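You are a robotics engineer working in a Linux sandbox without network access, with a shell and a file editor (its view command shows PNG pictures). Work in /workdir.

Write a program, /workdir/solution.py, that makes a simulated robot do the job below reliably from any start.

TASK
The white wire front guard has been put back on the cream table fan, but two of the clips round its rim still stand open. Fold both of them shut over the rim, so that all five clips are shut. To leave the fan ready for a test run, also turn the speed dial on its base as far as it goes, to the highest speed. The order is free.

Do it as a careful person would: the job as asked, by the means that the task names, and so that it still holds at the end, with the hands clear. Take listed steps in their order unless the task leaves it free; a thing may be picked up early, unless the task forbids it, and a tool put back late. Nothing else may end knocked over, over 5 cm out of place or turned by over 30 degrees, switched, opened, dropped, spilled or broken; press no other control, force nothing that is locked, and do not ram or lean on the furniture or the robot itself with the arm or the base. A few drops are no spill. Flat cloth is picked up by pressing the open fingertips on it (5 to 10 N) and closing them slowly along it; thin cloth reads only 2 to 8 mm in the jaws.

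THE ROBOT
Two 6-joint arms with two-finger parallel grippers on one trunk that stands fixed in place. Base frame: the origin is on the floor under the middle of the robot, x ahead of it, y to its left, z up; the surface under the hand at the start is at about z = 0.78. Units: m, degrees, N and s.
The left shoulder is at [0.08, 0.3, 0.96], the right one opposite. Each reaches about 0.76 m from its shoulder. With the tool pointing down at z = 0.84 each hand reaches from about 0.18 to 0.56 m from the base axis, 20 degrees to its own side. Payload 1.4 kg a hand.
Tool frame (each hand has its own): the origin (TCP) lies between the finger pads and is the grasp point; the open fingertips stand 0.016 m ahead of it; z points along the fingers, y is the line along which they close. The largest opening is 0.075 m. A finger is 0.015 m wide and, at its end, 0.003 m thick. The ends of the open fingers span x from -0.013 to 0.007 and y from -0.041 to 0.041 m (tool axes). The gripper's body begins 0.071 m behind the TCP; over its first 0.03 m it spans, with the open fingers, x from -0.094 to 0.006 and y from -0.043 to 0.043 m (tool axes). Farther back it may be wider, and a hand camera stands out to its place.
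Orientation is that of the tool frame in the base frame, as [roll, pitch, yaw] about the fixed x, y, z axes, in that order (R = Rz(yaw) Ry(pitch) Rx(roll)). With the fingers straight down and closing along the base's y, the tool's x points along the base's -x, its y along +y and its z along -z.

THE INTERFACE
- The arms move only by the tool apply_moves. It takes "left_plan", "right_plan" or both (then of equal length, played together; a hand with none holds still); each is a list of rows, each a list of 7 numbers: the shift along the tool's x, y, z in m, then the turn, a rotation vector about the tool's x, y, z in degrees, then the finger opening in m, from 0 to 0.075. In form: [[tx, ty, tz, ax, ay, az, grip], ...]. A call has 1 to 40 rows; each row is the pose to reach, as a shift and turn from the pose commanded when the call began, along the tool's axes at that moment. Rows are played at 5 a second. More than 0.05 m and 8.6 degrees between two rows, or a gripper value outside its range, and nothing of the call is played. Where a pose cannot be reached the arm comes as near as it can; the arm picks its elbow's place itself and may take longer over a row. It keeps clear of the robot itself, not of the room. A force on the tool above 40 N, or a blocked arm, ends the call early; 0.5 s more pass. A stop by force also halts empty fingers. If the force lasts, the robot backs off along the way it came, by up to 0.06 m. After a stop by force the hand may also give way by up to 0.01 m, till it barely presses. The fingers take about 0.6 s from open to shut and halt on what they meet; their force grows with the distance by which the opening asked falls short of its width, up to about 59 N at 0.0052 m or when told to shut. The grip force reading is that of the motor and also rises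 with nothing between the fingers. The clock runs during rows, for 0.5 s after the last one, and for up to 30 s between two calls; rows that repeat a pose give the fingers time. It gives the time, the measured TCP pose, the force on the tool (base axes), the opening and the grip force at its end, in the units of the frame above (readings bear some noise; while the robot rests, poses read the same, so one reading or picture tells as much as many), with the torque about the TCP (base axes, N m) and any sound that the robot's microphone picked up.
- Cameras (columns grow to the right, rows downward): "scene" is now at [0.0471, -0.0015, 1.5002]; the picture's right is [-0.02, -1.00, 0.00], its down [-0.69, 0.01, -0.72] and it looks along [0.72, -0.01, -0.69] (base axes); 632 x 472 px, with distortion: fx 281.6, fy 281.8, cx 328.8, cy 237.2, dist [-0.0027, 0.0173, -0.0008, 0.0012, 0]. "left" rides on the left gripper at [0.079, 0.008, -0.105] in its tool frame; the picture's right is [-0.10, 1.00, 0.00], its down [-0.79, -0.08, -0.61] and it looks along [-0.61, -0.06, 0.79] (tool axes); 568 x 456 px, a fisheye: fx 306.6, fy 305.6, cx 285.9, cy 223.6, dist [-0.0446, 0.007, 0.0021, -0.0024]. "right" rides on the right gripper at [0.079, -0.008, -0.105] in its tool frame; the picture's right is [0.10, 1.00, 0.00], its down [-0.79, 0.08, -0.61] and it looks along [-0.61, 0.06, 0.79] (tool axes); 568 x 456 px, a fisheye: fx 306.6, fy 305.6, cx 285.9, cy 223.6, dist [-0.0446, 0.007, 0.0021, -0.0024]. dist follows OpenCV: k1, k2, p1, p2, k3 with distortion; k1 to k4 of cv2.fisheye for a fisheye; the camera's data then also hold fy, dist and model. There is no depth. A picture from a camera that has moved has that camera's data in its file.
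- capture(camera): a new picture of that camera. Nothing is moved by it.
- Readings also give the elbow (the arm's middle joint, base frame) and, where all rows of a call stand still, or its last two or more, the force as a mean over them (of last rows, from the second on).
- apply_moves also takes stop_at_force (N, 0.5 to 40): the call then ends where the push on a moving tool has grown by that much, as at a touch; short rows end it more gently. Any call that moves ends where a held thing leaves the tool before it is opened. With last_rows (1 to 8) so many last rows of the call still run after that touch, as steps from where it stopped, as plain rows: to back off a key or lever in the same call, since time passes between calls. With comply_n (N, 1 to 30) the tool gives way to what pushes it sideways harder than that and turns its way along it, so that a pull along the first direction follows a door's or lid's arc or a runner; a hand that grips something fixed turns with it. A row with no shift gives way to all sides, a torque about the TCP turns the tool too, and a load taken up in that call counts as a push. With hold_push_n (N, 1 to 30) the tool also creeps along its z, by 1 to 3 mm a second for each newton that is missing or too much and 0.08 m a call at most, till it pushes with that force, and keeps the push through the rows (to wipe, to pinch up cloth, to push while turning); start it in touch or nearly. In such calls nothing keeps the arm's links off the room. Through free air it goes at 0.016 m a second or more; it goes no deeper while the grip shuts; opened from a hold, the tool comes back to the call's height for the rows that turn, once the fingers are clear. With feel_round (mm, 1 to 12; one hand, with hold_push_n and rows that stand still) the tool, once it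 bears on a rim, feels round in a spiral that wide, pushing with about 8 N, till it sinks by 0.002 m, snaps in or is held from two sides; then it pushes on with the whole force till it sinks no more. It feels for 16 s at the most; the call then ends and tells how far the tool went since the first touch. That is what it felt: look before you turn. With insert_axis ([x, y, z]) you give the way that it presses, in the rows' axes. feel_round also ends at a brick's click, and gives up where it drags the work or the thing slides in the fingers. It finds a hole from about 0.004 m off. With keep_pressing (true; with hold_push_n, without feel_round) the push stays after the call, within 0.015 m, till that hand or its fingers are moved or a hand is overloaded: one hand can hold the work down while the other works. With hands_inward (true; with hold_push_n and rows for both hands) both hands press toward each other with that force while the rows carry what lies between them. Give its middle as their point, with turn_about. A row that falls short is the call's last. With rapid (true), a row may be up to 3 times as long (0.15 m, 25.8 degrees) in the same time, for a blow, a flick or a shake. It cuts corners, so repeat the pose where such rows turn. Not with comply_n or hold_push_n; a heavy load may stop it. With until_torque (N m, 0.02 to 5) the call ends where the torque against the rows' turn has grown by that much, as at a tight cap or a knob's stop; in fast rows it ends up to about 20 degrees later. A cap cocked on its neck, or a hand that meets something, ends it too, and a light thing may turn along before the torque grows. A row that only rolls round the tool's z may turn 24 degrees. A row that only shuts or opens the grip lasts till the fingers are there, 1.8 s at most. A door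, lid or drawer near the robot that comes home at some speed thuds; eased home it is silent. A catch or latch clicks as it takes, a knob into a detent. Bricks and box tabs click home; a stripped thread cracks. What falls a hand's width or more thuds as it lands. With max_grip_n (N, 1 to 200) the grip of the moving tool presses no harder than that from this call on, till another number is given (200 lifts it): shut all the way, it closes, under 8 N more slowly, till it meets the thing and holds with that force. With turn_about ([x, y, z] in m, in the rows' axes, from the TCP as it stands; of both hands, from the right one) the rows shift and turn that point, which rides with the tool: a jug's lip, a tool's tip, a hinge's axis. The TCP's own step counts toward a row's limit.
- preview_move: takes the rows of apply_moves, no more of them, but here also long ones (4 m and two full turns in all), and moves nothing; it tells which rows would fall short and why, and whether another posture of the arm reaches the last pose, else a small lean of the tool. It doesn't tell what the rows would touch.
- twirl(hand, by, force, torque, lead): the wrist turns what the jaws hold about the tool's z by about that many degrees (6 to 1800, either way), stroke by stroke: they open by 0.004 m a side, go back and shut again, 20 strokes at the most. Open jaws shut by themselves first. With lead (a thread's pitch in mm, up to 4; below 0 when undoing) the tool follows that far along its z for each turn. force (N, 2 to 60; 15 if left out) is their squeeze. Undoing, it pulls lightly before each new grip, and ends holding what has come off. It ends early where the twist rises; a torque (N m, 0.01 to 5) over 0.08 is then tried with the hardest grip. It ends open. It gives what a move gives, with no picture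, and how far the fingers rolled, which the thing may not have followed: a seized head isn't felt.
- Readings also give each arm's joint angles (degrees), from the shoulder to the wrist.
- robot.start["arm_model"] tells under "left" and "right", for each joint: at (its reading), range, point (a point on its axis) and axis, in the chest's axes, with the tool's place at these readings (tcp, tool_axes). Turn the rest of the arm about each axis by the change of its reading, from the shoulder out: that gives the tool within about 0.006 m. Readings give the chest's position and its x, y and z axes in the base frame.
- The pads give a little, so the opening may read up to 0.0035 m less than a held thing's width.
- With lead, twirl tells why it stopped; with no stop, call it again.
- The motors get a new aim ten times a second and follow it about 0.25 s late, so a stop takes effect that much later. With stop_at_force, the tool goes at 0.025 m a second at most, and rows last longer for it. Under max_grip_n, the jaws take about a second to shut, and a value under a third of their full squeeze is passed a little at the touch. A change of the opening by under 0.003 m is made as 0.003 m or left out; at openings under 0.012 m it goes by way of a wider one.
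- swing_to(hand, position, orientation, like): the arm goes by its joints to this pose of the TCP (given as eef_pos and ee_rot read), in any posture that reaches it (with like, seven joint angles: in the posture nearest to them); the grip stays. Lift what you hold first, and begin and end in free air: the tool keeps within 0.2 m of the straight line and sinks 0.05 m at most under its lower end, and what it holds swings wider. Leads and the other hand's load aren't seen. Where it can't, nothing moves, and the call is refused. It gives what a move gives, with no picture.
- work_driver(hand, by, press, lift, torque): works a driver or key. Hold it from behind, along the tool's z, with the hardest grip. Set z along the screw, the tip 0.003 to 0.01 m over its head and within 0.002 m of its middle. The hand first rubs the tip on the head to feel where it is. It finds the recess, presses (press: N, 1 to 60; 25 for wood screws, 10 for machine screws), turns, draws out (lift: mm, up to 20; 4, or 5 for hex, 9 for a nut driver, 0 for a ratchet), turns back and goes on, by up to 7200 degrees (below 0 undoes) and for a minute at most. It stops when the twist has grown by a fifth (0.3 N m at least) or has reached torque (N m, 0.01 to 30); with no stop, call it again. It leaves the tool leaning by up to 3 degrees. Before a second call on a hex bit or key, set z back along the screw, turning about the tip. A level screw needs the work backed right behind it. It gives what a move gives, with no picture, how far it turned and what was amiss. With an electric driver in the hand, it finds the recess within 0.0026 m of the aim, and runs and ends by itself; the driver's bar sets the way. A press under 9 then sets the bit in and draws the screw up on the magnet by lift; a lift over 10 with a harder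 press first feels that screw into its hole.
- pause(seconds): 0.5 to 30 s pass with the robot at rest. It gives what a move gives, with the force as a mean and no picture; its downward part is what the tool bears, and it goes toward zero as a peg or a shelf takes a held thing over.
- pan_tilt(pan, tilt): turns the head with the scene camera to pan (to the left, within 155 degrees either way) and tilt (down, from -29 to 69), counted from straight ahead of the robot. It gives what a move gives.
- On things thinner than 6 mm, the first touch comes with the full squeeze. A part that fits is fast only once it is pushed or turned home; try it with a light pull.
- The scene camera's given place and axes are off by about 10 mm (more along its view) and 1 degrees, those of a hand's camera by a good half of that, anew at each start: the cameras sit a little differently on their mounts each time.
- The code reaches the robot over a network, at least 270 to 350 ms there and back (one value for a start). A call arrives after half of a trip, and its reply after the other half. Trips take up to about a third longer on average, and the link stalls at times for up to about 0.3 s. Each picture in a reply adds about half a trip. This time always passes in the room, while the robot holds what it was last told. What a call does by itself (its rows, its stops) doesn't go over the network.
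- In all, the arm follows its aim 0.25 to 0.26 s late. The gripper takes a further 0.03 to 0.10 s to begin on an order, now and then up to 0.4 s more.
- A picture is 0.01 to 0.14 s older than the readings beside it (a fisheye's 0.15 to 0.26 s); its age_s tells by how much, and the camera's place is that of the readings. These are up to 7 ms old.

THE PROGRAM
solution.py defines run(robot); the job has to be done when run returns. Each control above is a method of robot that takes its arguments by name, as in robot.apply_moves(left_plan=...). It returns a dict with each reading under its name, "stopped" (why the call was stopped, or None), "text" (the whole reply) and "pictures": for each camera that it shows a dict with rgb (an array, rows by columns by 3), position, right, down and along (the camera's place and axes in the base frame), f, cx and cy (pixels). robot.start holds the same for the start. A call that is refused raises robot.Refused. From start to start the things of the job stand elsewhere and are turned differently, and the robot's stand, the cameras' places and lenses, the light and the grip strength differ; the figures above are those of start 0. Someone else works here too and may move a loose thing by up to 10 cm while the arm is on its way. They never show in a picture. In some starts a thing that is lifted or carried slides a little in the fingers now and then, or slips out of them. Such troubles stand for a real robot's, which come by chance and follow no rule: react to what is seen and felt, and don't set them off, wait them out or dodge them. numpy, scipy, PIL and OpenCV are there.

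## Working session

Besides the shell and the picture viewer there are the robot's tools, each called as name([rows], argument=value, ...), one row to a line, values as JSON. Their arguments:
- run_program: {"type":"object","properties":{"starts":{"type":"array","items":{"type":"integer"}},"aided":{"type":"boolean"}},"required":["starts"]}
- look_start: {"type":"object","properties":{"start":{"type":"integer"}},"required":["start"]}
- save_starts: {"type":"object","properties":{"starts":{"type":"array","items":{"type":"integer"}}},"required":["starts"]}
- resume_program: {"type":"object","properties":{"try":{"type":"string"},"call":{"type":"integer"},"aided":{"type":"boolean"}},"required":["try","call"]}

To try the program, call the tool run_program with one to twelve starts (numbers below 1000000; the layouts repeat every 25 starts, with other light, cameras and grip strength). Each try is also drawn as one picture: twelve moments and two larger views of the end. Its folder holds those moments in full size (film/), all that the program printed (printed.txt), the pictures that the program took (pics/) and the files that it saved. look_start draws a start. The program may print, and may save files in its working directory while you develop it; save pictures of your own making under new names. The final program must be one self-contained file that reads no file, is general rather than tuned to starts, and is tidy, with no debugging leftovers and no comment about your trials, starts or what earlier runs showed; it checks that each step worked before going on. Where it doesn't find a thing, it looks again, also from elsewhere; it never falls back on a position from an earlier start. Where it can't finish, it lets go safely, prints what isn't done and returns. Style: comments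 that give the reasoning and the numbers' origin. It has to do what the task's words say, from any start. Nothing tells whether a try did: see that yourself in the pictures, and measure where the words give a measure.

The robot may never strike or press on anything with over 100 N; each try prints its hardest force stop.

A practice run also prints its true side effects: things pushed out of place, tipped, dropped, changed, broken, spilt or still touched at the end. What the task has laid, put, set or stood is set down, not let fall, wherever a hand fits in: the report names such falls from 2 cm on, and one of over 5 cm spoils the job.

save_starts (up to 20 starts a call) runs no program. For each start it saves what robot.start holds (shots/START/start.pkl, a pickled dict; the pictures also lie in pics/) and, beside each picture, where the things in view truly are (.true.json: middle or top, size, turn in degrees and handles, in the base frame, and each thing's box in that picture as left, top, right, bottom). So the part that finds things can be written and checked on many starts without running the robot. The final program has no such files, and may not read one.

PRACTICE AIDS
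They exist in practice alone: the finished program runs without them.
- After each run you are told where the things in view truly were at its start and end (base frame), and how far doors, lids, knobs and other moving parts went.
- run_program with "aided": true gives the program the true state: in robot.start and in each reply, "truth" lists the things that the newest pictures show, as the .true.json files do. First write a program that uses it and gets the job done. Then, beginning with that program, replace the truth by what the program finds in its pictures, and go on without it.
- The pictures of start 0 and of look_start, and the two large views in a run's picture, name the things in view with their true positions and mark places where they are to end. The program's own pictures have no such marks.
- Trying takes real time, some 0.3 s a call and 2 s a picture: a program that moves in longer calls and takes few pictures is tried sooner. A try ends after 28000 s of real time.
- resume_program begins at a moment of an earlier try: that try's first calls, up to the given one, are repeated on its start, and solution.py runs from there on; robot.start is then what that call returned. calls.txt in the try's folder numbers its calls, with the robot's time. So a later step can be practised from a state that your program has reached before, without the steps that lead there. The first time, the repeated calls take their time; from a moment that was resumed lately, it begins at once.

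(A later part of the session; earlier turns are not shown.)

run_program(starts=[1045,2019,3021,4014,5011,6003])

```text
start 1045: the program ran to its end; ended at 246 s after 158 calls; force stops 0; side effects: none; picture: runs/028_start1045/film.png
truly, at the start (base frame, m): second table fan guard clip middle [0.586, 0.119, 1.125], turned to 100.0 degrees (shut 0.0, open 100.0); fifth table fan guard clip middle [0.586, -0.219, 1.125], turned to 100.0 degrees (shut 0.0, open 100.0); table fan speed dial middle [0.665, -0.05, 0.825], turned to 0.0 degrees (shut 0.0, open 120.0); second pedestal fan guard clip middle [0.617, 0.307, 0.84], turned to 100.0 degrees (shut 0.0, open 100.0); fourth table fan guard clip middle [0.599, -0.154, 0.927], turned to 0.0 degrees (shut 0.0, open 100.0); third table fan guard clip middle [0.599, 0.054, 0.927], turned to 0.0 degrees (shut 0.0, open 100.0); table fan front guard middle [0.561, -0.05, 1.07], turned -90.0 degrees; table fan rotor nut middle [0.581, -0.05, 1.07], turned -90.0 degrees; table fan rotor middle [0.621, -0.065, 1.059], turned -90.0 degrees; third pedestal fan guard clip middle [0.657, 0.587, 0.84], turned to 100.0 degrees (shut 0.0, open 100.0); table fan guard screw middle [0.666, -0.05, 1.014], turned -90.0 degrees; table fan rear guard middle [0.631, -0.05, 1.07], turned -90.0 degrees; spares drawer middle [0.544, -0.013, 0.647], slid to 0.0 (shut 0.0, open 0.36); pedestal fan guard screw middle [0.616, 0.662, 0.793], turned 0.0 degrees; table fan middle [0.745, -0.05, 0.894], turned 0.0 degrees; pedestal fan guard screw middle [0.658, 0.656, 0.793], turned 40.0 degrees
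truly, at the end (base frame, m): second table fan guard clip middle [0.599, 0.118, 1.124], turned to -0.0 degrees (shut 0.0, open 100.0); table fan speed dial middle [0.665, -0.05, 0.825], turned to 120.0 degrees (shut 0.0, open 120.0); second pedestal fan guard clip middle [0.617, 0.307, 0.84], turned to 100.0 degrees (shut 0.0, open 100.0); table fan front guard middle [0.561, -0.05, 1.07], turned -90.0 degrees; third table fan guard clip middle [0.599, 0.054, 0.927], turned to 0.0 degrees (shut 0.0, open 100.0); table fan rotor nut middle [0.581, -0.05, 1.07], turned -90.0 degrees; table fan rotor middle [0.621, -0.065, 1.059], turned -90.0 degrees; table fan rear guard middle [0.631, -0.05, 1.07], turned -90.0 degrees; table fan guard screw middle [0.666, -0.05, 1.014], turned -90.0 degrees; first table fan guard clip middle [0.599, -0.05, 1.247], turned to -0.0 degrees (shut 0.0, open 100.0)
truly, parts that move: second table fan guard clip turns from 0 (shut) to 100 (open) degrees: 100 at the start, -0 to 100 on the way, -0 at the end; fifth table fan guard clip turns from 0 (shut) to 100 (open) degrees: 100 at the start, -0 to 100 on the way, -0 at the end; table fan speed dial turns from 0 (shut) to 120 (open) degrees: 0 at the start, 0 to 120 on the way, 120 at the end; second pedestal fan guard clip turns from 0 (shut) to 100 (open) degrees: 100 at the start, 100 to 100 on the way, 100 at the end; fourth table fan guard clip turns from 0 (shut) to 100 (open) degrees: 0 at the start, 0 to 0 on the way, 0 at the end; third table fan guard clip turns from 0 (shut) to 100 (open) degrees: 0 at the start, 0 to 0 on the way, 0 at the end; third pedestal fan guard clip turns from 0 (shut) to 100 (open) degrees: 100 at the start, 100 to 100 on the way, 100 at the end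; spares drawer slides from 0 (shut) to 360 (open) mm: 0 at the start, 0 to 0 on the way, 0 at the end
Both clips are shut and the dial is at its stop.

start 2019: the program ran to its end; ended at 241 s after 160 calls; force stops 0; side effects: none; picture: runs/028_start2019/film.png
truly, at the start (base frame, m): second table fan guard clip middle [0.536, 0.219, 1.125], turned to 100.0 degrees (shut 0.0, open 100.0); fifth table fan guard clip middle [0.536, -0.119, 1.125], turned to 100.0 degrees (shut 0.0, open 100.0); table fan speed dial middle [0.615, 0.05, 0.825], turned to 0.0 degrees (shut 0.0, open 120.0); third table fan guard clip middle [0.549, 0.154, 0.927], turned to 0.0 degrees (shut 0.0, open 100.0); soap paste tin middle [0.61, -0.204, 0.79], turned 0.0 degrees; fourth table fan guard clip middle [0.549, -0.054, 0.927], turned to 0.0 degrees (shut 0.0, open 100.0); table fan front guard middle [0.511, 0.05, 1.07], turned -90.0 degrees; spares drawer middle [0.494, 0.087, 0.647], slid to 0.0 (shut 0.0, open 0.36); table fan rotor nut middle [0.531, 0.05, 1.07], turned -90.0 degrees; table fan guard screw middle [0.616, 0.106, 1.07], turned -90.0 degrees; table fan guard screw middle [0.616, 0.05, 1.014], turned -90.0 degrees; table fan rotor middle [0.571, 0.035, 1.059], turned -90.0 degrees; table fan rear guard middle [0.581, 0.05, 1.07], turned -90.0 degrees; table fan middle [0.695, 0.05, 0.894], turned 0.0 degrees; table fan guard screw middle [0.616, 0.05, 1.126], turned -90.0 degrees; table fan motor middle [0.683, 0.05, 1.063], turned to 0.0 degrees (shut 0.0, open 42.0)
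truly, at the end (base frame, m): second table fan guard clip middle [0.549, 0.218, 1.124], turned to -0.0 degrees (shut 0.0, open 100.0); fifth table fan guard clip middle [0.549, -0.118, 1.124], turned to -0.0 degrees (shut 0.0, open 100.0); table fan speed dial middle [0.615, 0.05, 0.825], turned to 120.0 degrees (shut 0.0, open 120.0); third table fan guard clip middle [0.549, 0.154, 0.927], turned to 0.0 degrees (shut 0.0, open 100.0); table fan front guard middle [0.511, 0.05, 1.07], turned -90.0 degrees; fourth table fan guard clip middle [0.549, -0.054, 0.927], turned to 0.0 degrees (shut 0.0, open 100.0); second pedestal fan guard clip middle [0.567, 0.407, 0.84], turned to 100.0 degrees (shut 0.0, open 100.0); table fan rotor nut middle [0.531, 0.05, 1.07], turned -90.0 degrees; soap paste tin middle [0.61, -0.204, 0.79], turned 0.0 degrees; table fan rotor middle [0.571, 0.034, 1.059], turned -90.0 degrees; table fan guard screw middle [0.616, 0.106, 1.07], turned -90.0 degrees; table fan rear guard middle [0.581, 0.05, 1.07], turned -90.0 degrees; table fan guard screw middle [0.616, 0.05, 1.014], turned -90.0 degrees; table fan guard screw middle [0.616, 0.05, 1.126], turned -90.0 degrees; spares drawer middle [0.494, 0.087, 0.647], slid to 0.0 (shut 0.0, open 0.36); first table fan guard clip middle [0.549, 0.05, 1.247], turned to -0.0 degrees (shut 0.0, open 100.0)
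truly, parts that move: second table fan guard clip turns from 0 (shut) to 100 (open) degrees: 100 at the start, -0 to 100 on the way, -0 at the end; fifth table fan guard clip turns from 0 (shut) to 100 (open) degrees: 100 at the start, -0 to 100 on the way, -0 at the end; table fan speed dial turns from 0 (shut) to 120 (open) degrees: 0 at the start, 0 to 120 on the way, 120 at the end; third table fan guard clip turns from 0 (shut) to 100 (open) degrees: 0 at the start, 0 to 0 on the way, 0 at the end; fourth table fan guard clip turns from 0 (shut) to 100 (open) degrees: 0 at the start, 0 to 0 on the way, 0 at the end; spares drawer slides from 0 (shut) to 360 (open) mm: 0 at the start, 0 to 0 on the way, 0 at the end; table fan motor turns from 0 (shut) to 42 (open) degrees: 0 at the start, 0 to 0.2 on the way, 0 at the end; first table fan guard clip turns from 0 (shut) to 100 (open) degrees: -0 at the start, -0 to -0 on the way, -0 at the end
Both clips are shut and the dial is at its stop.

start 3021: the program ran to its end; ended at 240 s after 156 calls; force stops 0; side effects: none; picture: runs/028_start3021/film.png
truly, at the start (base frame, m): second table fan guard clip middle [0.536, 0.169, 1.125], turned to 100.0 degrees (shut 0.0, open 100.0); fifth table fan guard clip middle [0.536, -0.169, 1.125], turned to 100.0 degrees (shut 0.0, open 100.0); table fan speed dial middle [0.615, 0.0, 0.825], turned to 0.0 degrees (shut 0.0, open 120.0); second pedestal fan guard clip middle [0.567, 0.357, 0.84], turned to 100.0 degrees (shut 0.0, open 100.0); fourth table fan guard clip middle [0.549, -0.104, 0.927], turned to 0.0 degrees (shut 0.0, open 100.0); third table fan guard clip middle [0.549, 0.104, 0.927], turned to 0.0 degrees (shut 0.0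, open 100.0); soap paste tin middle [0.715, -0.32, 0.79], turned 0.0 degrees; table fan front guard middle [0.511, 0.0, 1.07], turned -90.0 degrees; spares drawer middle [0.494, 0.037, 0.647], slid to 0.0 (shut 0.0, open 0.36); table fan rotor nut middle [0.531, 0.0, 1.07], turned -90.0 degrees; table fan guard screw middle [0.616, 0.0, 1.014], turned -90.0 degrees; table fan rotor middle [0.571, -0.015, 1.059], turned -90.0 degrees; third pedestal fan guard clip middle [0.607, 0.637, 0.84], turned to 100.0 degrees (shut 0.0, open 100.0); table fan rear guard middle [0.581, 0.0, 1.07], turned -90.0 degrees; pedestal fan rotor middle [0.773, 0.495, 0.812], turned -174.0 degrees; pedestal fan front guard middle [0.78, 0.47, 0.815], turned 10.0 degrees
truly, at the end (base frame, m): second table fan guard clip middle [0.549, 0.168, 1.124], turned to 0.0 degrees (shut 0.0, open 100.0); fifth table fan guard clip middle [0.549, -0.168, 1.125], turned to 0.1 degrees (shut 0.0, open 100.0); table fan speed dial middle [0.615, 0.0, 0.825], turned to 120.0 degrees (shut 0.0, open 120.0); fourth table fan guard clip middle [0.549, -0.104, 0.927], turned to 0.0 degrees (shut 0.0, open 100.0); third table fan guard clip middle [0.549, 0.104, 0.927], turned to 0.0 degrees (shut 0.0, open 100.0); second pedestal fan guard clip middle [0.567, 0.357, 0.84], turned to 100.0 degrees (shut 0.0, open 100.0); table fan front guard middle [0.511, 0.0, 1.07], turned -90.0 degrees; table fan rotor nut middle [0.531, 0.0, 1.07], turned -90.0 degrees; table fan rotor middle [0.571, -0.015, 1.059], turned -90.0 degrees; table fan rear guard middle [0.581, 0.0, 1.07], turned -90.0 degrees; table fan guard screw middle [0.616, 0.0, 1.014], turned -90.0 degrees; table fan guard screw middle [0.616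, 0.0, 1.126], turned -90.0 degrees; spares drawer middle [0.494, 0.037, 0.647], slid to 0.0 (shut 0.0, open 0.36); soap paste tin middle [0.715, -0.32, 0.79], turned 0.0 degrees; first table fan guard clip middle [0.549, 0.0, 1.247], turned to -0.0 degrees (shut 0.0, open 100.0); table fan motor middle [0.683, 0.0, 1.063], turned to 0.0 degrees (shut 0.0, open 42.0)
truly, parts that move: second table fan guard clip turns from 0 (shut) to 100 (open) degrees: 100 at the start, 0 to 100 on the way, 0 at the end; fifth table fan guard clip turns from 0 (shut) to 100 (open) degrees: 100 at the start, 0.1 to 100 on the way, 0.1 at the end; table fan speed dial turns from 0 (shut) to 120 (open) degrees: 0 at the start, 0 to 120 on the way, 120 at the end; second pedestal fan guard clip turns from 0 (shut) to 100 (open) degrees: 100 at the start, 100 to 100 on the way, 100 at the end; fourth table fan guard clip turns from 0 (shut) to 100 (open) degrees: 0 at the start, 0 to 0 on the way, 0 at the end; third table fan guard clip turns from 0 (shut) to 100 (open) degrees: 0 at the start, 0 to 0 on the way, 0 at the end; spares drawer slides from 0 (shut) to 360 (open) mm: 0 at the start, 0 to 0 on the way, 0 at the end; third pedestal fan guard clip turns from 0 (shut) to 100 (open) degrees: 100 at the start, 100 to 100 on the way, 100 at the end
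Both clips are shut and the dial is at its stop.

start 4014: the program ran to its end; ended at 251 s after 160 calls; force stops 0; side effects: none; picture: runs/028_start4014/film.png
truly, at the start (base frame, m): second table fan guard clip middle [0.636, 0.219, 1.125], turned to 100.0 degrees (shut 0.0, open 100.0); fifth table fan guard clip middle [0.636, -0.119, 1.125], turned to 100.0 degrees (shut 0.0, open 100.0); table fan speed dial middle [0.715, 0.05, 0.825], turned to 0.0 degrees (shut 0.0, open 120.0); second pedestal fan guard clip middle [0.667, 0.407, 0.84], turned to 100.0 degrees (shut 0.0, open 100.0); third table fan guard clip middle [0.649, 0.154, 0.927], turned to 0.0 degrees (shut 0.0, open 100.0); fourth table fan guard clip middle [0.649, -0.054, 0.927], turned to 0.0 degrees (shut 0.0, open 100.0); table fan front guard middle [0.611, 0.05, 1.07], turned -90.0 degrees; spares drawer middle [0.594, 0.087, 0.647], slid to 0.0 (shut 0.0, open 0.36); table fan rotor nut middle [0.631, 0.05, 1.07], turned -90.0 degrees; table fan guard screw middle [0.716, 0.106, 1.07], turned -90.0 degrees; table fan rotor middle [0.671, 0.035, 1.059], turned -90.0 degrees; table fan guard screw middle [0.716, 0.05, 1.014], turned -90.0 degrees; table fan rear guard middle [0.681, 0.05, 1.07], turned -90.0 degrees
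truly, at the end (base frame, m): second table fan guard clip middle [0.65, 0.22, 1.124], turned to -0.0 degrees (shut 0.0, open 100.0); fifth table fan guard clip middle [0.647, -0.116, 1.124], turned to -0.0 degrees (shut 0.0, open 100.0); table fan speed dial middle [0.715, 0.05, 0.825], turned to 120.0 degrees (shut 0.0, open 120.0); third table fan guard clip middle [0.65, 0.156, 0.927], turned to 0.0 degrees (shut 0.0, open 100.0); table fan front guard middle [0.611, 0.052, 1.07], turned -91.0 degrees; table fan rotor nut middle [0.631, 0.052, 1.07], turned -91.0 degrees; second pedestal fan guard clip middle [0.667, 0.407, 0.84], turned to 100.0 degrees (shut 0.0, open 100.0); table fan rotor middle [0.671, 0.036, 1.059], turned -91.0 degrees; table fan rear guard middle [0.681, 0.051, 1.07], turned -91.0 degrees; spares drawer middle [0.594, 0.087, 0.647], slid to 0.0 (shut 0.0, open 0.36); table fan guard screw middle [0.716, 0.051, 1.014], turned -91.0 degrees
truly, parts that move: second table fan guard clip turns from 0 (shut) to 100 (open) degrees: 100 at the start, -0 to 100 on the way, -0 at the end; fifth table fan guard clip turns from 0 (shut) to 100 (open) degrees: 100 at the start, -0 to 100 on the way, -0 at the end; table fan speed dial turns from 0 (shut) to 120 (open) degrees: 0 at the start, 0 to 120 on the way, 120 at the end; second pedestal fan guard clip turns from 0 (shut) to 100 (open) degrees: 100 at the start, 100 to 100 on the way, 100 at the end; third table fan guard clip turns from 0 (shut) to 100 (open) degrees: 0 at the start, 0 to 0 on the way, 0 at the end; fourth table fan guard clip turns from 0 (shut) to 100 (open) degrees: 0 at the start, 0 to 0 on the way, 0 at the end; spares drawer slides from 0 (shut) to 360 (open) mm: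 0 at the start, 0 to 0 on the way, 0 at the end; table fan motor turns from 0 (shut) to 42 (open) degrees: 0 at the start, -0.5 to 0 on the way, -0.5 at the end
Both clips are shut and the dial is at its stop.

start 5011: the program ran to its end; ended at 248 s after 156 calls; force stops 0; side effects: none; picture: runs/028_start5011/film.png
truly, at the start (base frame, m): second table fan guard clip middle [0.636, 0.219, 1.125], turned to 100.0 degrees (shut 0.0, open 100.0); fifth table fan guard clip middle [0.636, -0.119, 1.125], turned to 100.0 degrees (shut 0.0, open 100.0); table fan speed dial middle [0.715, 0.05, 0.825], turned to 0.0 degrees (shut 0.0, open 120.0); second pedestal fan guard clip middle [0.667, 0.407, 0.84], turned to 100.0 degrees (shut 0.0, open 100.0); third table fan guard clip middle [0.649, 0.154, 0.927], turned to 0.0 degrees (shut 0.0, open 100.0); fourth table fan guard clip middle [0.649, -0.054, 0.927], turned to 0.0 degrees (shut 0.0, open 100.0); table fan front guard middle [0.611, 0.05, 1.07], turned -90.0 degrees; spares drawer middle [0.594, 0.087, 0.647], slid to 0.0 (shut 0.0, open 0.36); table fan rotor nut middle [0.631, 0.05, 1.07], turned -90.0 degrees; soap paste tin middle [0.793, -0.27, 0.79], turned 0.0 degrees; table fan guard screw middle [0.716, 0.106, 1.07], turned -90.0 degrees; table fan rotor middle [0.671, 0.035, 1.059], turned -90.0 degrees; table fan guard screw middle [0.716, 0.05, 1.014], turned -90.0 degrees; table fan rear guard middle [0.681, 0.05, 1.07], turned -90.0 degrees
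truly, at the end (base frame, m): second table fan guard clip middle [0.649, 0.218, 1.124], turned to -0.0 degrees (shut 0.0, open 100.0); fifth table fan guard clip middle [0.649, -0.118, 1.124], turned to -0.0 degrees (shut 0.0, open 100.0); table fan speed dial middle [0.715, 0.05, 0.825], turned to 120.0 degrees (shut 0.0, open 120.0); third table fan guard clip middle [0.649, 0.154, 0.927], turned to 0.0 degrees (shut 0.0, open 100.0); table fan front guard middle [0.611, 0.05, 1.07], turned -90.0 degrees; fourth table fan guard clip middle [0.649, -0.054, 0.927], turned to 0.0 degrees (shut 0.0, open 100.0); second pedestal fan guard clip middle [0.667, 0.407, 0.84], turned to 100.0 degrees (shut 0.0, open 100.0); table fan rotor nut middle [0.631, 0.05, 1.07], turned -90.0 degrees; table fan rotor middle [0.671, 0.034, 1.059], turned -90.0 degrees; table fan rear guard middle [0.681, 0.05, 1.07], turned -90.0 degrees; table fan guard screw middle [0.716, 0.05, 1.014], turned -90.0 degrees; spares drawer middle [0.594, 0.087, 0.647], slid to 0.0 (shut 0.0, open 0.36)
truly, parts that move: second table fan guard clip turns from 0 (shut) to 100 (open) degrees: 100 at the start, -0 to 100 on the way, -0 at the end; fifth table fan guard clip turns from 0 (shut) to 100 (open) degrees: 100 at the start, -0 to 100 on the way, -0 at the end; table fan speed dial turns from 0 (shut) to 120 (open) degrees: 0 at the start, 0 to 120 on the way, 120 at the end; second pedestal fan guard clip turns from 0 (shut) to 100 (open) degrees: 100 at the start, 100 to 100 on the way, 100 at the end; third table fan guard clip turns from 0 (shut) to 100 (open) degrees: 0 at the start, 0 to 0 on the way, 0 at the end; fourth table fan guard clip turns from 0 (shut) to 100 (open) degrees: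 0 at the start, 0 to 0 on the way, 0 at the end; spares drawer slides from 0 (shut) to 360 (open) mm: 0 at the start, 0 to 0 on the way, 0 at the end; table fan motor turns from 0 (shut) to 42 (open) degrees: 0 at the start, 0 to 0.2 on the way, 0.1 at the end
Both clips are shut and the dial is at its stop.

start 6003: the program ran to its end; ended at 243 s after 159 calls; force stops 0; side effects: none; picture: runs/028_start6003/film.png
truly, at the start (base frame, m): second table fan guard clip middle [0.586, 0.119, 1.125], turned to 100.0 degrees (shut 0.0, open 100.0); fifth table fan guard clip middle [0.586, -0.219, 1.125], turned to 100.0 degrees (shut 0.0, open 100.0); table fan speed dial middle [0.665, -0.05, 0.825], turned to 0.0 degrees (shut 0.0, open 120.0); second pedestal fan guard clip middle [0.617, 0.307, 0.84], turned to 100.0 degrees (shut 0.0, open 100.0); fourth table fan guard clip middle [0.599, -0.154, 0.927], turned to 0.0 degrees (shut 0.0, open 100.0); third table fan guard clip middle [0.599, 0.054, 0.927], turned to 0.0 degrees (shut 0.0, open 100.0); table fan front guard middle [0.561, -0.05, 1.07], turned -90.0 degrees; soap paste tin middle [0.73, -0.37, 0.79], turned 0.0 degrees; table fan rotor nut middle [0.581, -0.05, 1.07], turned -90.0 degrees; table fan rotor middle [0.621, -0.065, 1.059], turned -90.0 degrees; table fan guard screw middle [0.666, -0.05, 1.014], turned -90.0 degrees; third pedestal fan guard clip middle [0.657, 0.587, 0.84], turned to 100.0 degrees (shut 0.0, open 100.0); table fan rear guard middle [0.631, -0.05, 1.07], turned -90.0 degrees; spares drawer middle [0.544, -0.013, 0.647], slid to 0.0 (shut 0.0, open 0.36); pedestal fan guard screw middle [0.616, 0.662, 0.793], turned 0.0 degrees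; table fan middle [0.745, -0.05, 0.894], turned 0.0 degrees
truly, at the end (base frame, m): second table fan guard clip middle [0.599, 0.118, 1.124], turned to -0.0 degrees (shut 0.0, open 100.0); fifth table fan guard clip middle [0.598, -0.218, 1.124], turned to -0.0 degrees (shut 0.0, open 100.0); table fan speed dial middle [0.665, -0.05, 0.825], turned to 120.0 degrees (shut 0.0, open 120.0); fourth table fan guard clip middle [0.599, -0.153, 0.927], turned to 0.0 degrees (shut 0.0, open 100.0); second pedestal fan guard clip middle [0.617, 0.307, 0.84], turned to 100.0 degrees (shut 0.0, open 100.0); table fan front guard middle [0.561, -0.05, 1.07], turned -90.0 degrees; third table fan guard clip middle [0.599, 0.054, 0.927], turned to 0.0 degrees (shut 0.0, open 100.0); table fan rotor nut middle [0.581, -0.05, 1.07], turned -90.0 degrees; table fan rotor middle [0.621, -0.065, 1.059], turned -90.0 degrees; table fan rear guard middle [0.631, -0.05, 1.07], turned -90.0 degrees; table fan guard screw middle [0.666, -0.05, 1.014], turned -90.0 degrees; soap paste tin middle [0.73, -0.37, 0.79], turned 0.0 degrees; spares drawer middle [0.544, -0.013, 0.647], slid to 0.0 (shut 0.0, open 0.36)
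truly, parts that move: second table fan guard clip turns from 0 (shut) to 100 (open) degrees: 100 at the start, -0 to 100 on the way, -0 at the end; fifth table fan guard clip turns from 0 (shut) to 100 (open) degrees: 100 at the start, -0 to 100 on the way, -0 at the end; table fan speed dial turns from 0 (shut) to 120 (open) degrees: 0 at the start, 0 to 120 on the way, 120 at the end; second pedestal fan guard clip turns from 0 (shut) to 100 (open) degrees: 100 at the start, 100 to 100 on the way, 100 at the end; fourth table fan guard clip turns from 0 (shut) to 100 (open) degrees: 0 at the start, 0 to 0 on the way, 0 at the end; third table fan guard clip turns from 0 (shut) to 100 (open) degrees: 0 at the start, 0 to 0 on the way, 0 at the end; third pedestal fan guard clip turns from 0 (shut) to 100 (open) degrees: 100 at the start, 100 to 100 on the way, 100 at the end; spares drawer slides from 0 (shut) to 360 (open) mm: 0 at the start, 0 to 0 on the way, 0 at the end
Both clips are shut and the dial is at its stop.
```

run_program(starts=[7001,8005,9010,10002,11012,12018])

```text
start 7001: the program ran to its end; ended at 251 s after 160 calls; force stops 0; side effects: none; picture: runs/029_start7001/film.png
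truly, at the start (base frame, m): second table fan guard clip middle [0.586, 0.169, 1.125], turned to 100.0 degrees (shut 0.0, open 100.0); fifth table fan guard clip middle [0.586, -0.169, 1.125], turned to 100.0 degrees (shut 0.0, open 100.0); table fan speed dial middle [0.665, 0.0, 0.825], turned to 0.0 degrees (shut 0.0, open 120.0); second pedestal fan guard clip middle [0.617, 0.357, 0.84], turned to 100.0 degrees (shut 0.0, open 100.0); fourth table fan guard clip middle [0.599, -0.104, 0.927], turned to 0.0 degrees (shut 0.0, open 100.0); third table fan guard clip middle [0.599, 0.104, 0.927], turned to 0.0 degrees (shut 0.0, open 100.0); soap paste tin middle [0.766, -0.32, 0.79], turned 0.0 degrees; table fan front guard middle [0.561, 0.0, 1.07], turned -90.0 degrees; spares drawer middle [0.544, 0.037, 0.647], slid to 0.0 (shut 0.0, open 0.36); table fan rotor nut middle [0.581, 0.0, 1.07], turned -90.0 degrees; table fan guard screw middle [0.666, 0.056, 1.07], turned -90.0 degrees; table fan rotor middle [0.621, -0.015, 1.059], turned -90.0 degrees; table fan guard screw middle [0.666, 0.0, 1.014], turned -90.0 degrees; third pedestal fan guard clip middle [0.657, 0.637, 0.84], turned to 100.0 degrees (shut 0.0, open 100.0); table fan rear guard middle [0.631, 0.0, 1.07], turned -90.0 degrees
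truly, at the end (base frame, m): second table fan guard clip middle [0.599, 0.168, 1.124], turned to 0.0 degrees (shut 0.0, open 100.0); fifth table fan guard clip middle [0.599, -0.168, 1.124], turned to -0.0 degrees (shut 0.0, open 100.0); table fan speed dial middle [0.665, 0.0, 0.825], turned to 120.0 degrees (shut 0.0, open 120.0); fourth table fan guard clip middle [0.599, -0.104, 0.927], turned to 0.0 degrees (shut 0.0, open 100.0); third table fan guard clip middle [0.599, 0.104, 0.927], turned to 0.0 degrees (shut 0.0, open 100.0); second pedestal fan guard clip middle [0.617, 0.357, 0.84], turned to 100.0 degrees (shut 0.0, open 100.0); table fan front guard middle [0.561, 0.0, 1.07], turned -90.0 degrees; table fan rotor nut middle [0.581, 0.0, 1.07], turned -90.0 degrees; table fan rotor middle [0.621, -0.016, 1.059], turned -90.0 degrees; table fan rear guard middle [0.631, 0.0, 1.07], turned -90.0 degrees; table fan guard screw middle [0.666, 0.0, 1.014], turned -90.0 degrees; spares drawer middle [0.544, 0.037, 0.647], slid to 0.0 (shut 0.0, open 0.36); table fan guard screw middle [0.666, 0.0, 1.126], turned -90.0 degrees
truly, parts that move: second table fan guard clip turns from 0 (shut) to 100 (open) degrees: 100 at the start, 0 to 100 on the way, 0 at the end; fifth table fan guard clip turns from 0 (shut) to 100 (open) degrees: 100 at the start, -0 to 100 on the way, -0 at the end; table fan speed dial turns from 0 (shut) to 120 (open) degrees: 0 at the start, 0 to 120 on the way, 120 at the end; second pedestal fan guard clip turns from 0 (shut) to 100 (open) degrees: 100 at the start, 100 to 100 on the way, 100 at the end; fourth table fan guard clip turns from 0 (shut) to 100 (open) degrees: 0 at the start, 0 to 0 on the way, 0 at the end; third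 table fan guard clip turns from 0 (shut) to 100 (open) degrees: 0 at the start, 0 to 0 on the way, 0 at the end; spares drawer slides from 0 (shut) to 360 (open) mm: 0 at the start, 0 to 0 on the way, 0 at the end; third pedestal fan guard clip turns from 0 (shut) to 100 (open) degrees: 100 at the start, 100 to 100 on the way, 100 at the end
Both clips are shut and the dial is at its stop.

start 8005: the program ran to its end; ended at 252 s after 155 calls; force stops 0; side effects: none; picture: runs/029_start8005/film.png
truly, at the start (base frame, m): second table fan guard clip middle [0.586, 0.119, 1.125], turned to 100.0 degrees (shut 0.0, open 100.0); fifth table fan guard clip middle [0.586, -0.219, 1.125], turned to 100.0 degrees (shut 0.0, open 100.0); table fan speed dial middle [0.665, -0.05, 0.825], turned to 0.0 degrees (shut 0.0, open 120.0); second pedestal fan guard clip middle [0.617, 0.307, 0.84], turned to 100.0 degrees (shut 0.0, open 100.0); fourth table fan guard clip middle [0.599, -0.154, 0.927], turned to 0.0 degrees (shut 0.0, open 100.0); third table fan guard clip middle [0.599, 0.054, 0.927], turned to 0.0 degrees (shut 0.0, open 100.0); soap paste tin middle [0.719, -0.37, 0.79], turned 0.0 degrees; table fan front guard middle [0.561, -0.05, 1.07], turned -90.0 degrees; table fan rotor nut middle [0.581, -0.05, 1.07], turned -90.0 degrees; table fan rotor middle [0.621, -0.065, 1.059], turned -90.0 degrees; table fan guard screw middle [0.666, -0.05, 1.014], turned -90.0 degrees; table fan rear guard middle [0.631, -0.05, 1.07], turned -90.0 degrees; spares drawer middle [0.544, -0.013, 0.647], slid to 0.0 (shut 0.0, open 0.36); pedestal fan guard screw middle [0.616, 0.662, 0.793], turned 0.0 degrees; table fan guard screw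 middle [0.666, 0.006, 1.07], turned -90.0 degrees; table fan middle [0.745, -0.05, 0.894], turned 0.0 degrees
truly, at the end (base frame, m): second table fan guard clip middle [0.599, 0.118, 1.124], turned to -0.0 degrees (shut 0.0, open 100.0); fifth table fan guard clip middle [0.599, -0.218, 1.124], turned to -0.0 degrees (shut 0.0, open 100.0); table fan speed dial middle [0.665, -0.05, 0.825], turned to 120.0 degrees (shut 0.0, open 120.0); second pedestal fan guard clip middle [0.617, 0.307, 0.84], turned to 100.0 degrees (shut 0.0, open 100.0); table fan front guard middle [0.561, -0.05, 1.07], turned -90.0 degrees; third table fan guard clip middle [0.599, 0.054, 0.927], turned to 0.0 degrees (shut 0.0, open 100.0); table fan rotor nut middle [0.581, -0.05, 1.07], turned -90.0 degrees; table fan rotor middle [0.621, -0.065, 1.059], turned -90.0 degrees; table fan rear guard middle [0.631, -0.05, 1.07], turned -90.0 degrees; table fan guard screw middle [0.666, -0.05, 1.014], turned -90.0 degrees; table fan guard screw middle [0.666, 0.006, 1.07], turned -90.0 degrees; soap paste tin middle [0.719, -0.37, 0.79], turned 0.0 degrees; first table fan guard clip middle [0.599, -0.05, 1.247], turned to -0.0 degrees (shut 0.0, open 100.0)
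truly, parts that move: second table fan guard clip turns from 0 (shut) to 100 (open) degrees: 100 at the start, -0 to 100 on the way, -0 at the end; fifth table fan guard clip turns from 0 (shut) to 100 (open) degrees: 100 at the start, 0 to 100 on the way, -0 at the end; table fan speed dial turns from 0 (shut) to 120 (open) degrees: 0 at the start, 0 to 120 on the way, 120 at the end; second pedestal fan guard clip turns from 0 (shut) to 100 (open) degrees: 100 at the start, 100 to 100 on the way, 100 at the end; fourth table fan guard clip turns from 0 (shut) to 100 (open) degrees: 0 at the start, 0 to 0 on the way, 0 at the end; third table fan guard clip turns from 0 (shut) to 100 (open) degrees: 0 at the start, 0 to 0 on the way, 0 at the end; spares drawer slides from 0 (shut) to 360 (open) mm: 0 at the start, 0 to 0 on the way, 0 at the end; first table fan guard clip turns from 0 (shut) to 100 (open) degrees: -0 at the start, -0 to -0 on the way, -0 at the end
Both clips are shut and the dial is at its stop.

start 9010: the program ran to its end; ended at 250 s after 158 calls; force stops 0; side effects: none; picture: runs/029_start9010/film.png
truly, at the start (base frame, m): second table fan guard clip middle [0.636, 0.219, 1.125], turned to 100.0 degrees (shut 0.0, open 100.0); fifth table fan guard clip middle [0.636, -0.119, 1.125], turned to 100.0 degrees (shut 0.0, open 100.0); table fan speed dial middle [0.715, 0.05, 0.825], turned to 0.0 degrees (shut 0.0, open 120.0); soap paste tin middle [0.668, -0.27, 0.79], turned 0.0 degrees; third table fan guard clip middle [0.649, 0.154, 0.927], turned to 0.0 degrees (shut 0.0, open 100.0); second pedestal fan guard clip middle [0.667, 0.407, 0.84], turned to 100.0 degrees (shut 0.0, open 100.0); fourth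 table fan guard clip middle [0.649, -0.054, 0.927], turned to 0.0 degrees (shut 0.0, open 100.0); table fan front guard middle [0.611, 0.05, 1.07], turned -90.0 degrees; spares drawer middle [0.594, 0.087, 0.647], slid to 0.0 (shut 0.0, open 0.36); table fan rotor nut middle [0.631, 0.05, 1.07], turned -90.0 degrees; table fan rotor middle [0.671, 0.035, 1.059], turned -90.0 degrees; table fan guard screw middle [0.716, 0.106, 1.07], turned -90.0 degrees; table fan guard screw middle [0.716, 0.05, 1.014], turned -90.0 degrees; table fan rear guard middle [0.681, 0.05, 1.07], turned -90.0 degrees
truly, at the end (base frame, m): second table fan guard clip middle [0.649, 0.218, 1.125], turned to 0.2 degrees (shut 0.0, open 100.0); fifth table fan guard clip middle [0.649, -0.118, 1.124], turned to -0.0 degrees (shut 0.0, open 100.0); table fan speed dial middle [0.715, 0.05, 0.825], turned to 120.0 degrees (shut 0.0, open 120.0); third table fan guard clip middle [0.649, 0.154, 0.927], turned to 0.0 degrees (shut 0.0, open 100.0); table fan front guard middle [0.611, 0.05, 1.07], turned -90.0 degrees; fourth table fan guard clip middle [0.649, -0.054, 0.927], turned to 0.0 degrees (shut 0.0, open 100.0); soap paste tin middle [0.668, -0.27, 0.79], turned 0.0 degrees; second pedestal fan guard clip middle [0.667, 0.407, 0.84], turned to 100.0 degrees (shut 0.0, open 100.0); table fan rotor nut middle [0.631, 0.05, 1.07], turned -90.0 degrees; table fan rotor middle [0.671, 0.034, 1.059], turned -90.0 degrees; table fan rear guard middle [0.681, 0.05, 1.07], turned -90.0 degrees; spares drawer middle [0.594, 0.087, 0.647], slid to 0.0 (shut 0.0, open 0.36); table fan guard screw middle [0.716, 0.05, 1.014], turned -90.0 degrees
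truly, parts that move: second table fan guard clip turns from 0 (shut) to 100 (open) degrees: 100 at the start, 0.2 to 100 on the way, 0.2 at the end; fifth table fan guard clip turns from 0 (shut) to 100 (open) degrees: 100 at the start, -0 to 100 on the way, -0 at the end; table fan speed dial turns from 0 (shut) to 120 (open) degrees: 0 at the start, 0 to 120 on the way, 120 at the end; third table fan guard clip turns from 0 (shut) to 100 (open) degrees: 0 at the start, 0 to 0 on the way, 0 at the end; second pedestal fan guard clip turns from 0 (shut) to 100 (open) degrees: 100 at the start, 100 to 100 on the way, 100 at the end; fourth table fan guard clip turns from 0 (shut) to 100 (open) degrees: 0 at the start, 0 to 0 on the way, 0 at the end; spares drawer slides from 0 (shut) to 360 (open) mm: 0 at the start, 0 to 0 on the way, 0 at the end; table fan motor turns from 0 (shut) to 42 (open) degrees: 0 at the start, 0 to 0.1 on the way, 0.1 at the end
Both clips are shut and the dial is at its stop.

start 10002: the program ran to its end; ended at 240 s after 159 calls; force stops 0; side effects: none; picture: runs/029_start10002/film.png
truly, at the start (base frame, m): second table fan guard clip middle [0.586, 0.169, 1.125], turned to 100.0 degrees (shut 0.0, open 100.0); fifth table fan guard clip middle [0.586, -0.169, 1.125], turned to 100.0 degrees (shut 0.0, open 100.0); table fan speed dial middle [0.665, 0.0, 0.825], turned to 0.0 degrees (shut 0.0, open 120.0); second pedestal fan guard clip middle [0.617, 0.357, 0.84], turned to 100.0 degrees (shut 0.0, open 100.0); third table fan guard clip middle [0.599, 0.104, 0.927], turned to 0.0 degrees (shut 0.0, open 100.0); fourth table fan guard clip middle [0.599, -0.104, 0.927], turned to 0.0 degrees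 (shut 0.0, open 100.0); soap paste tin middle [0.739, -0.32, 0.79], turned 0.0 degrees; table fan front guard middle [0.561, 0.0, 1.07], turned -90.0 degrees; spares drawer middle [0.544, 0.037, 0.647], slid to 0.0 (shut 0.0, open 0.36); table fan rotor nut middle [0.581, 0.0, 1.07], turned -90.0 degrees; table fan guard screw middle [0.666, 0.056, 1.07], turned -90.0 degrees; table fan rotor middle [0.621, -0.015, 1.059], turned -90.0 degrees; table fan guard screw middle [0.666, 0.0, 1.014], turned -90.0 degrees; third pedestal fan guard clip middle [0.657, 0.637, 0.84], turned to 100.0 degrees (shut 0.0, open 100.0); table fan rear guard middle [0.631, 0.0, 1.07], turned -90.0 degrees
truly, at the end (base frame, m): second table fan guard clip middle [0.599, 0.168, 1.124], turned to -0.0 degrees (shut 0.0, open 100.0); fifth table fan guard clip middle [0.599, -0.168, 1.124], turned to 0.0 degrees (shut 0.0, open 100.0); table fan speed dial middle [0.665, 0.0, 0.825], turned to 120.0 degrees (shut 0.0, open 120.0); third table fan guard clip middle [0.599, 0.104, 0.927], turned to 0.0 degrees (shut 0.0, open 100.0); fourth table fan guard clip middle [0.599, -0.104, 0.927], turned to 0.0 degrees (shut 0.0, open 100.0); second pedestal fan guard clip middle [0.617, 0.357, 0.84], turned to 100.0 degrees (shut 0.0, open 100.0); table fan front guard middle [0.561, 0.0, 1.07], turned -90.0 degrees; table fan rotor nut middle [0.581, 0.0, 1.07], turned -90.0 degrees; table fan rotor middle [0.621, -0.015, 1.059], turned -90.0 degrees; table fan rear guard middle [0.631, 0.0, 1.07], turned -90.0 degrees; table fan guard screw middle [0.666, 0.0, 1.014], turned -90.0 degrees; spares drawer middle [0.544, 0.037, 0.647], slid to 0.0 (shut 0.0, open 0.36); soap paste tin middle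 [0.739, -0.32, 0.79], turned 0.0 degrees
truly, parts that move: second table fan guard clip turns from 0 (shut) to 100 (open) degrees: 100 at the start, -0 to 100 on the way, -0 at the end; fifth table fan guard clip turns from 0 (shut) to 100 (open) degrees: 100 at the start, 0 to 100 on the way, 0 at the end; table fan speed dial turns from 0 (shut) to 120 (open) degrees: 0 at the start, 0 to 120 on the way, 120 at the end; second pedestal fan guard clip turns from 0 (shut) to 100 (open) degrees: 100 at the start, 100 to 100 on the way, 100 at the end; third table fan guard clip turns from 0 (shut) to 100 (open) degrees: 0 at the start, 0 to 0 on the way, 0 at the end; fourth table fan guard clip turns from 0 (shut) to 100 (open) degrees: 0 at the start, 0 to 0 on the way, 0 at the end; spares drawer slides from 0 (shut) to 360 (open) mm: 0 at the start, 0 to 0 on the way, 0 at the end; third pedestal fan guard clip turns from 0 (shut) to 100 (open) degrees: 100 at the start, 100 to 100 on the way, 100 at the end
Both clips are shut and the dial is at its stop.

start 11012: the program ran to its end; ended at 255 s after 161 calls; force stops 0; side effects: none; picture: runs/029_start11012/film.png
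truly, at the start (base frame, m): second table fan guard clip middle [0.636, 0.169, 1.125], turned to 100.0 degrees (shut 0.0, open 100.0); fifth table fan guard clip middle [0.636, -0.169, 1.125], turned to 100.0 degrees (shut 0.0, open 100.0); table fan speed dial middle [0.715, 0.0, 0.825], turned to 0.0 degrees (shut 0.0, open 120.0); second pedestal fan guard clip middle [0.667, 0.357, 0.84], turned to 100.0 degrees (shut 0.0, open 100.0); fourth table fan guard clip middle [0.649, -0.104, 0.927], turned to 0.0 degrees (shut 0.0, open 100.0); third table fan guard clip middle [0.649, 0.104, 0.927], turned to 0.0 degrees (shut 0.0, open 100.0); table fan front guard middle [0.611, 0.0, 1.07], turned -90.0 degrees; spares drawer middle [0.594, 0.037, 0.647], slid to 0.0 (shut 0.0, open 0.36); table fan rotor nut middle [0.631, 0.0, 1.07], turned -90.0 degrees; table fan guard screw middle [0.716, 0.056, 1.07], turned -90.0 degrees; table fan rotor middle [0.671, -0.015, 1.059], turned -90.0 degrees
truly, at the end (base frame, m): second table fan guard clip middle [0.65, 0.169, 1.124], turned to 0.0 degrees (shut 0.0, open 100.0); fifth table fan guard clip middle [0.65, -0.167, 1.124], turned to -0.0 degrees (shut 0.0, open 100.0); table fan speed dial middle [0.716, 0.001, 0.825], turned to 120.0 degrees (shut 0.0, open 120.0); third table fan guard clip middle [0.65, 0.104, 0.927], turned to 0.0 degrees (shut 0.0, open 100.0); fourth table fan guard clip middle [0.65, -0.103, 0.927], turned to 0.0 degrees (shut 0.0, open 100.0); second pedestal fan guard clip middle [0.667, 0.357, 0.84], turned to 100.0 degrees (shut 0.0, open 100.0); table fan front guard middle [0.612, 0.001, 1.07], turned -90.0 degrees; table fan rotor nut middle [0.632, 0.001, 1.07], turned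 -90.0 degrees; table fan rotor middle [0.672, -0.015, 1.059], turned -90.0 degrees
truly, parts that move: second table fan guard clip turns from 0 (shut) to 100 (open) degrees: 100 at the start, 0 to 100 on the way, 0 at the end; fifth table fan guard clip turns from 0 (shut) to 100 (open) degrees: 100 at the start, -0 to 100 on the way, -0 at the end; table fan speed dial turns from 0 (shut) to 120 (open) degrees: 0 at the start, 0 to 120 on the way, 120 at the end; second pedestal fan guard clip turns from 0 (shut) to 100 (open) degrees: 100 at the start, 100 to 100 on the way, 100 at the end; fourth table fan guard clip turns from 0 (shut) to 100 (open) degrees: 0 at the start, 0 to 0 on the way, 0 at the end; third table fan guard clip turns from 0 (shut) to 100 (open) degrees: 0 at the start, 0 to 0 on the way, 0 at the end; spares drawer slides from 0 (shut) to 360 (open) mm: 0 at the start, 0 to 0 on the way, 0 at the end; table fan motor turns from 0 (shut) to 42 (open) degrees: 0 at the start, 0 to 0.1 on the way, 0.1 at the end
Both clips are shut and the dial is at its stop.

start 12018: the program ran to its end; ended at 250 s after 163 calls; force stops 0; side effects: none; picture: runs/029_start12018/film.png
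truly, at the start (base frame, m): second table fan guard clip middle [0.636, 0.219, 1.125], turned to 100.0 degrees (shut 0.0, open 100.0); fifth table fan guard clip middle [0.636, -0.119, 1.125], turned to 100.0 degrees (shut 0.0, open 100.0); table fan speed dial middle [0.715, 0.05, 0.825], turned to 0.0 degrees (shut 0.0, open 120.0); soap paste tin middle [0.556, -0.27, 0.79], turned 0.0 degrees; third table fan guard clip middle [0.649, 0.154, 0.927], turned to 0.0 degrees (shut 0.0, open 100.0); second pedestal fan guard clip middle [0.667, 0.407, 0.84], turned to 100.0 degrees (shut 0.0, open 100.0); fourth table fan guard clip middle [0.649, -0.054, 0.927], turned to 0.0 degrees (shut 0.0, open 100.0); table fan front guard middle [0.611, 0.05, 1.07], turned -90.0 degrees; spares drawer middle [0.594, 0.087, 0.647], slid to 0.0 (shut 0.0, open 0.36); table fan rotor nut middle [0.631, 0.05, 1.07], turned -90.0 degrees; table fan guard screw middle [0.716, 0.106, 1.07], turned -90.0 degrees; table fan rotor middle [0.671, 0.035, 1.059], turned -90.0 degrees; table fan guard screw middle [0.716, 0.05, 1.014], turned -90.0 degrees; table fan rear guard middle [0.681, 0.05, 1.07], turned -90.0 degrees
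truly, at the end (base frame, m): second table fan guard clip middle [0.649, 0.218, 1.124], turned to -0.0 degrees (shut 0.0, open 100.0); fifth table fan guard clip middle [0.649, -0.118, 1.124], turned to -0.0 degrees (shut 0.0, open 100.0); table fan speed dial middle [0.715, 0.05, 0.825], turned to 120.0 degrees (shut 0.0, open 120.0); soap paste tin middle [0.556, -0.27, 0.79], turned 0.0 degrees; third table fan guard clip middle [0.649, 0.154, 0.927], turned to 0.0 degrees (shut 0.0, open 100.0); table fan front guard middle [0.611, 0.05, 1.07], turned -90.0 degrees; fourth table fan guard clip middle [0.649, -0.054, 0.927], turned to 0.0 degrees (shut 0.0, open 100.0); table fan rotor nut middle [0.631, 0.05, 1.07], turned -90.0 degrees; second pedestal fan guard clip middle [0.667, 0.407, 0.84], turned to 100.0 degrees (shut 0.0, open 100.0); table fan rotor middle [0.671, 0.035, 1.059], turned -90.0 degrees; table fan rear guard middle [0.681, 0.05, 1.07], turned -90.0 degrees; table fan guard screw middle [0.716, 0.05, 1.014], turned -90.0 degrees; spares drawer middle [0.594, 0.087, 0.647], slid to 0.0 (shut 0.0, open 0.36)
truly, parts that move: second table fan guard clip turns from 0 (shut) to 100 (open) degrees: 100 at the start, -0 to 100 on the way, -0 at the end; fifth table fan guard clip turns from 0 (shut) to 100 (open) degrees: 100 at the start, -0 to 100 on the way, -0 at the end; table fan speed dial turns from 0 (shut) to 120 (open) degrees: 0 at the start, 0 to 120 on the way, 120 at the end; third table fan guard clip turns from 0 (shut) to 100 (open) degrees: 0 at the start, 0 to 0 on the way, 0 at the end; second pedestal fan guard clip turns from 0 (shut) to 100 (open) degrees: 100 at the start, 100 to 100 on the way, 100 at the end; fourth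 table fan guard clip turns from 0 (shut) to 100 (open) degrees: 0 at the start, 0 to 0 on the way, 0 at the end; spares drawer slides from 0 (shut) to 360 (open) mm: 0 at the start, 0 to 0 on the way, 0 at the end; table fan motor turns from 0 (shut) to 42 (open) degrees: 0 at the start, 0 to 0.1 on the way, -0 at the end
Both clips are shut and the dial is at its stop.
```

```bash
cd /workdir && cmp solution.py runs/029_start12018/solution.py && cmp solution.py runs/028_start1045/solution.py && echo "solution.py is the tested file" && grep -n "^import\|^from" solution.py
```

```text
solution.py is the tested file
12:import cv2
13:import numpy as np
14:from scipy.spatial.transform import Rotation
```

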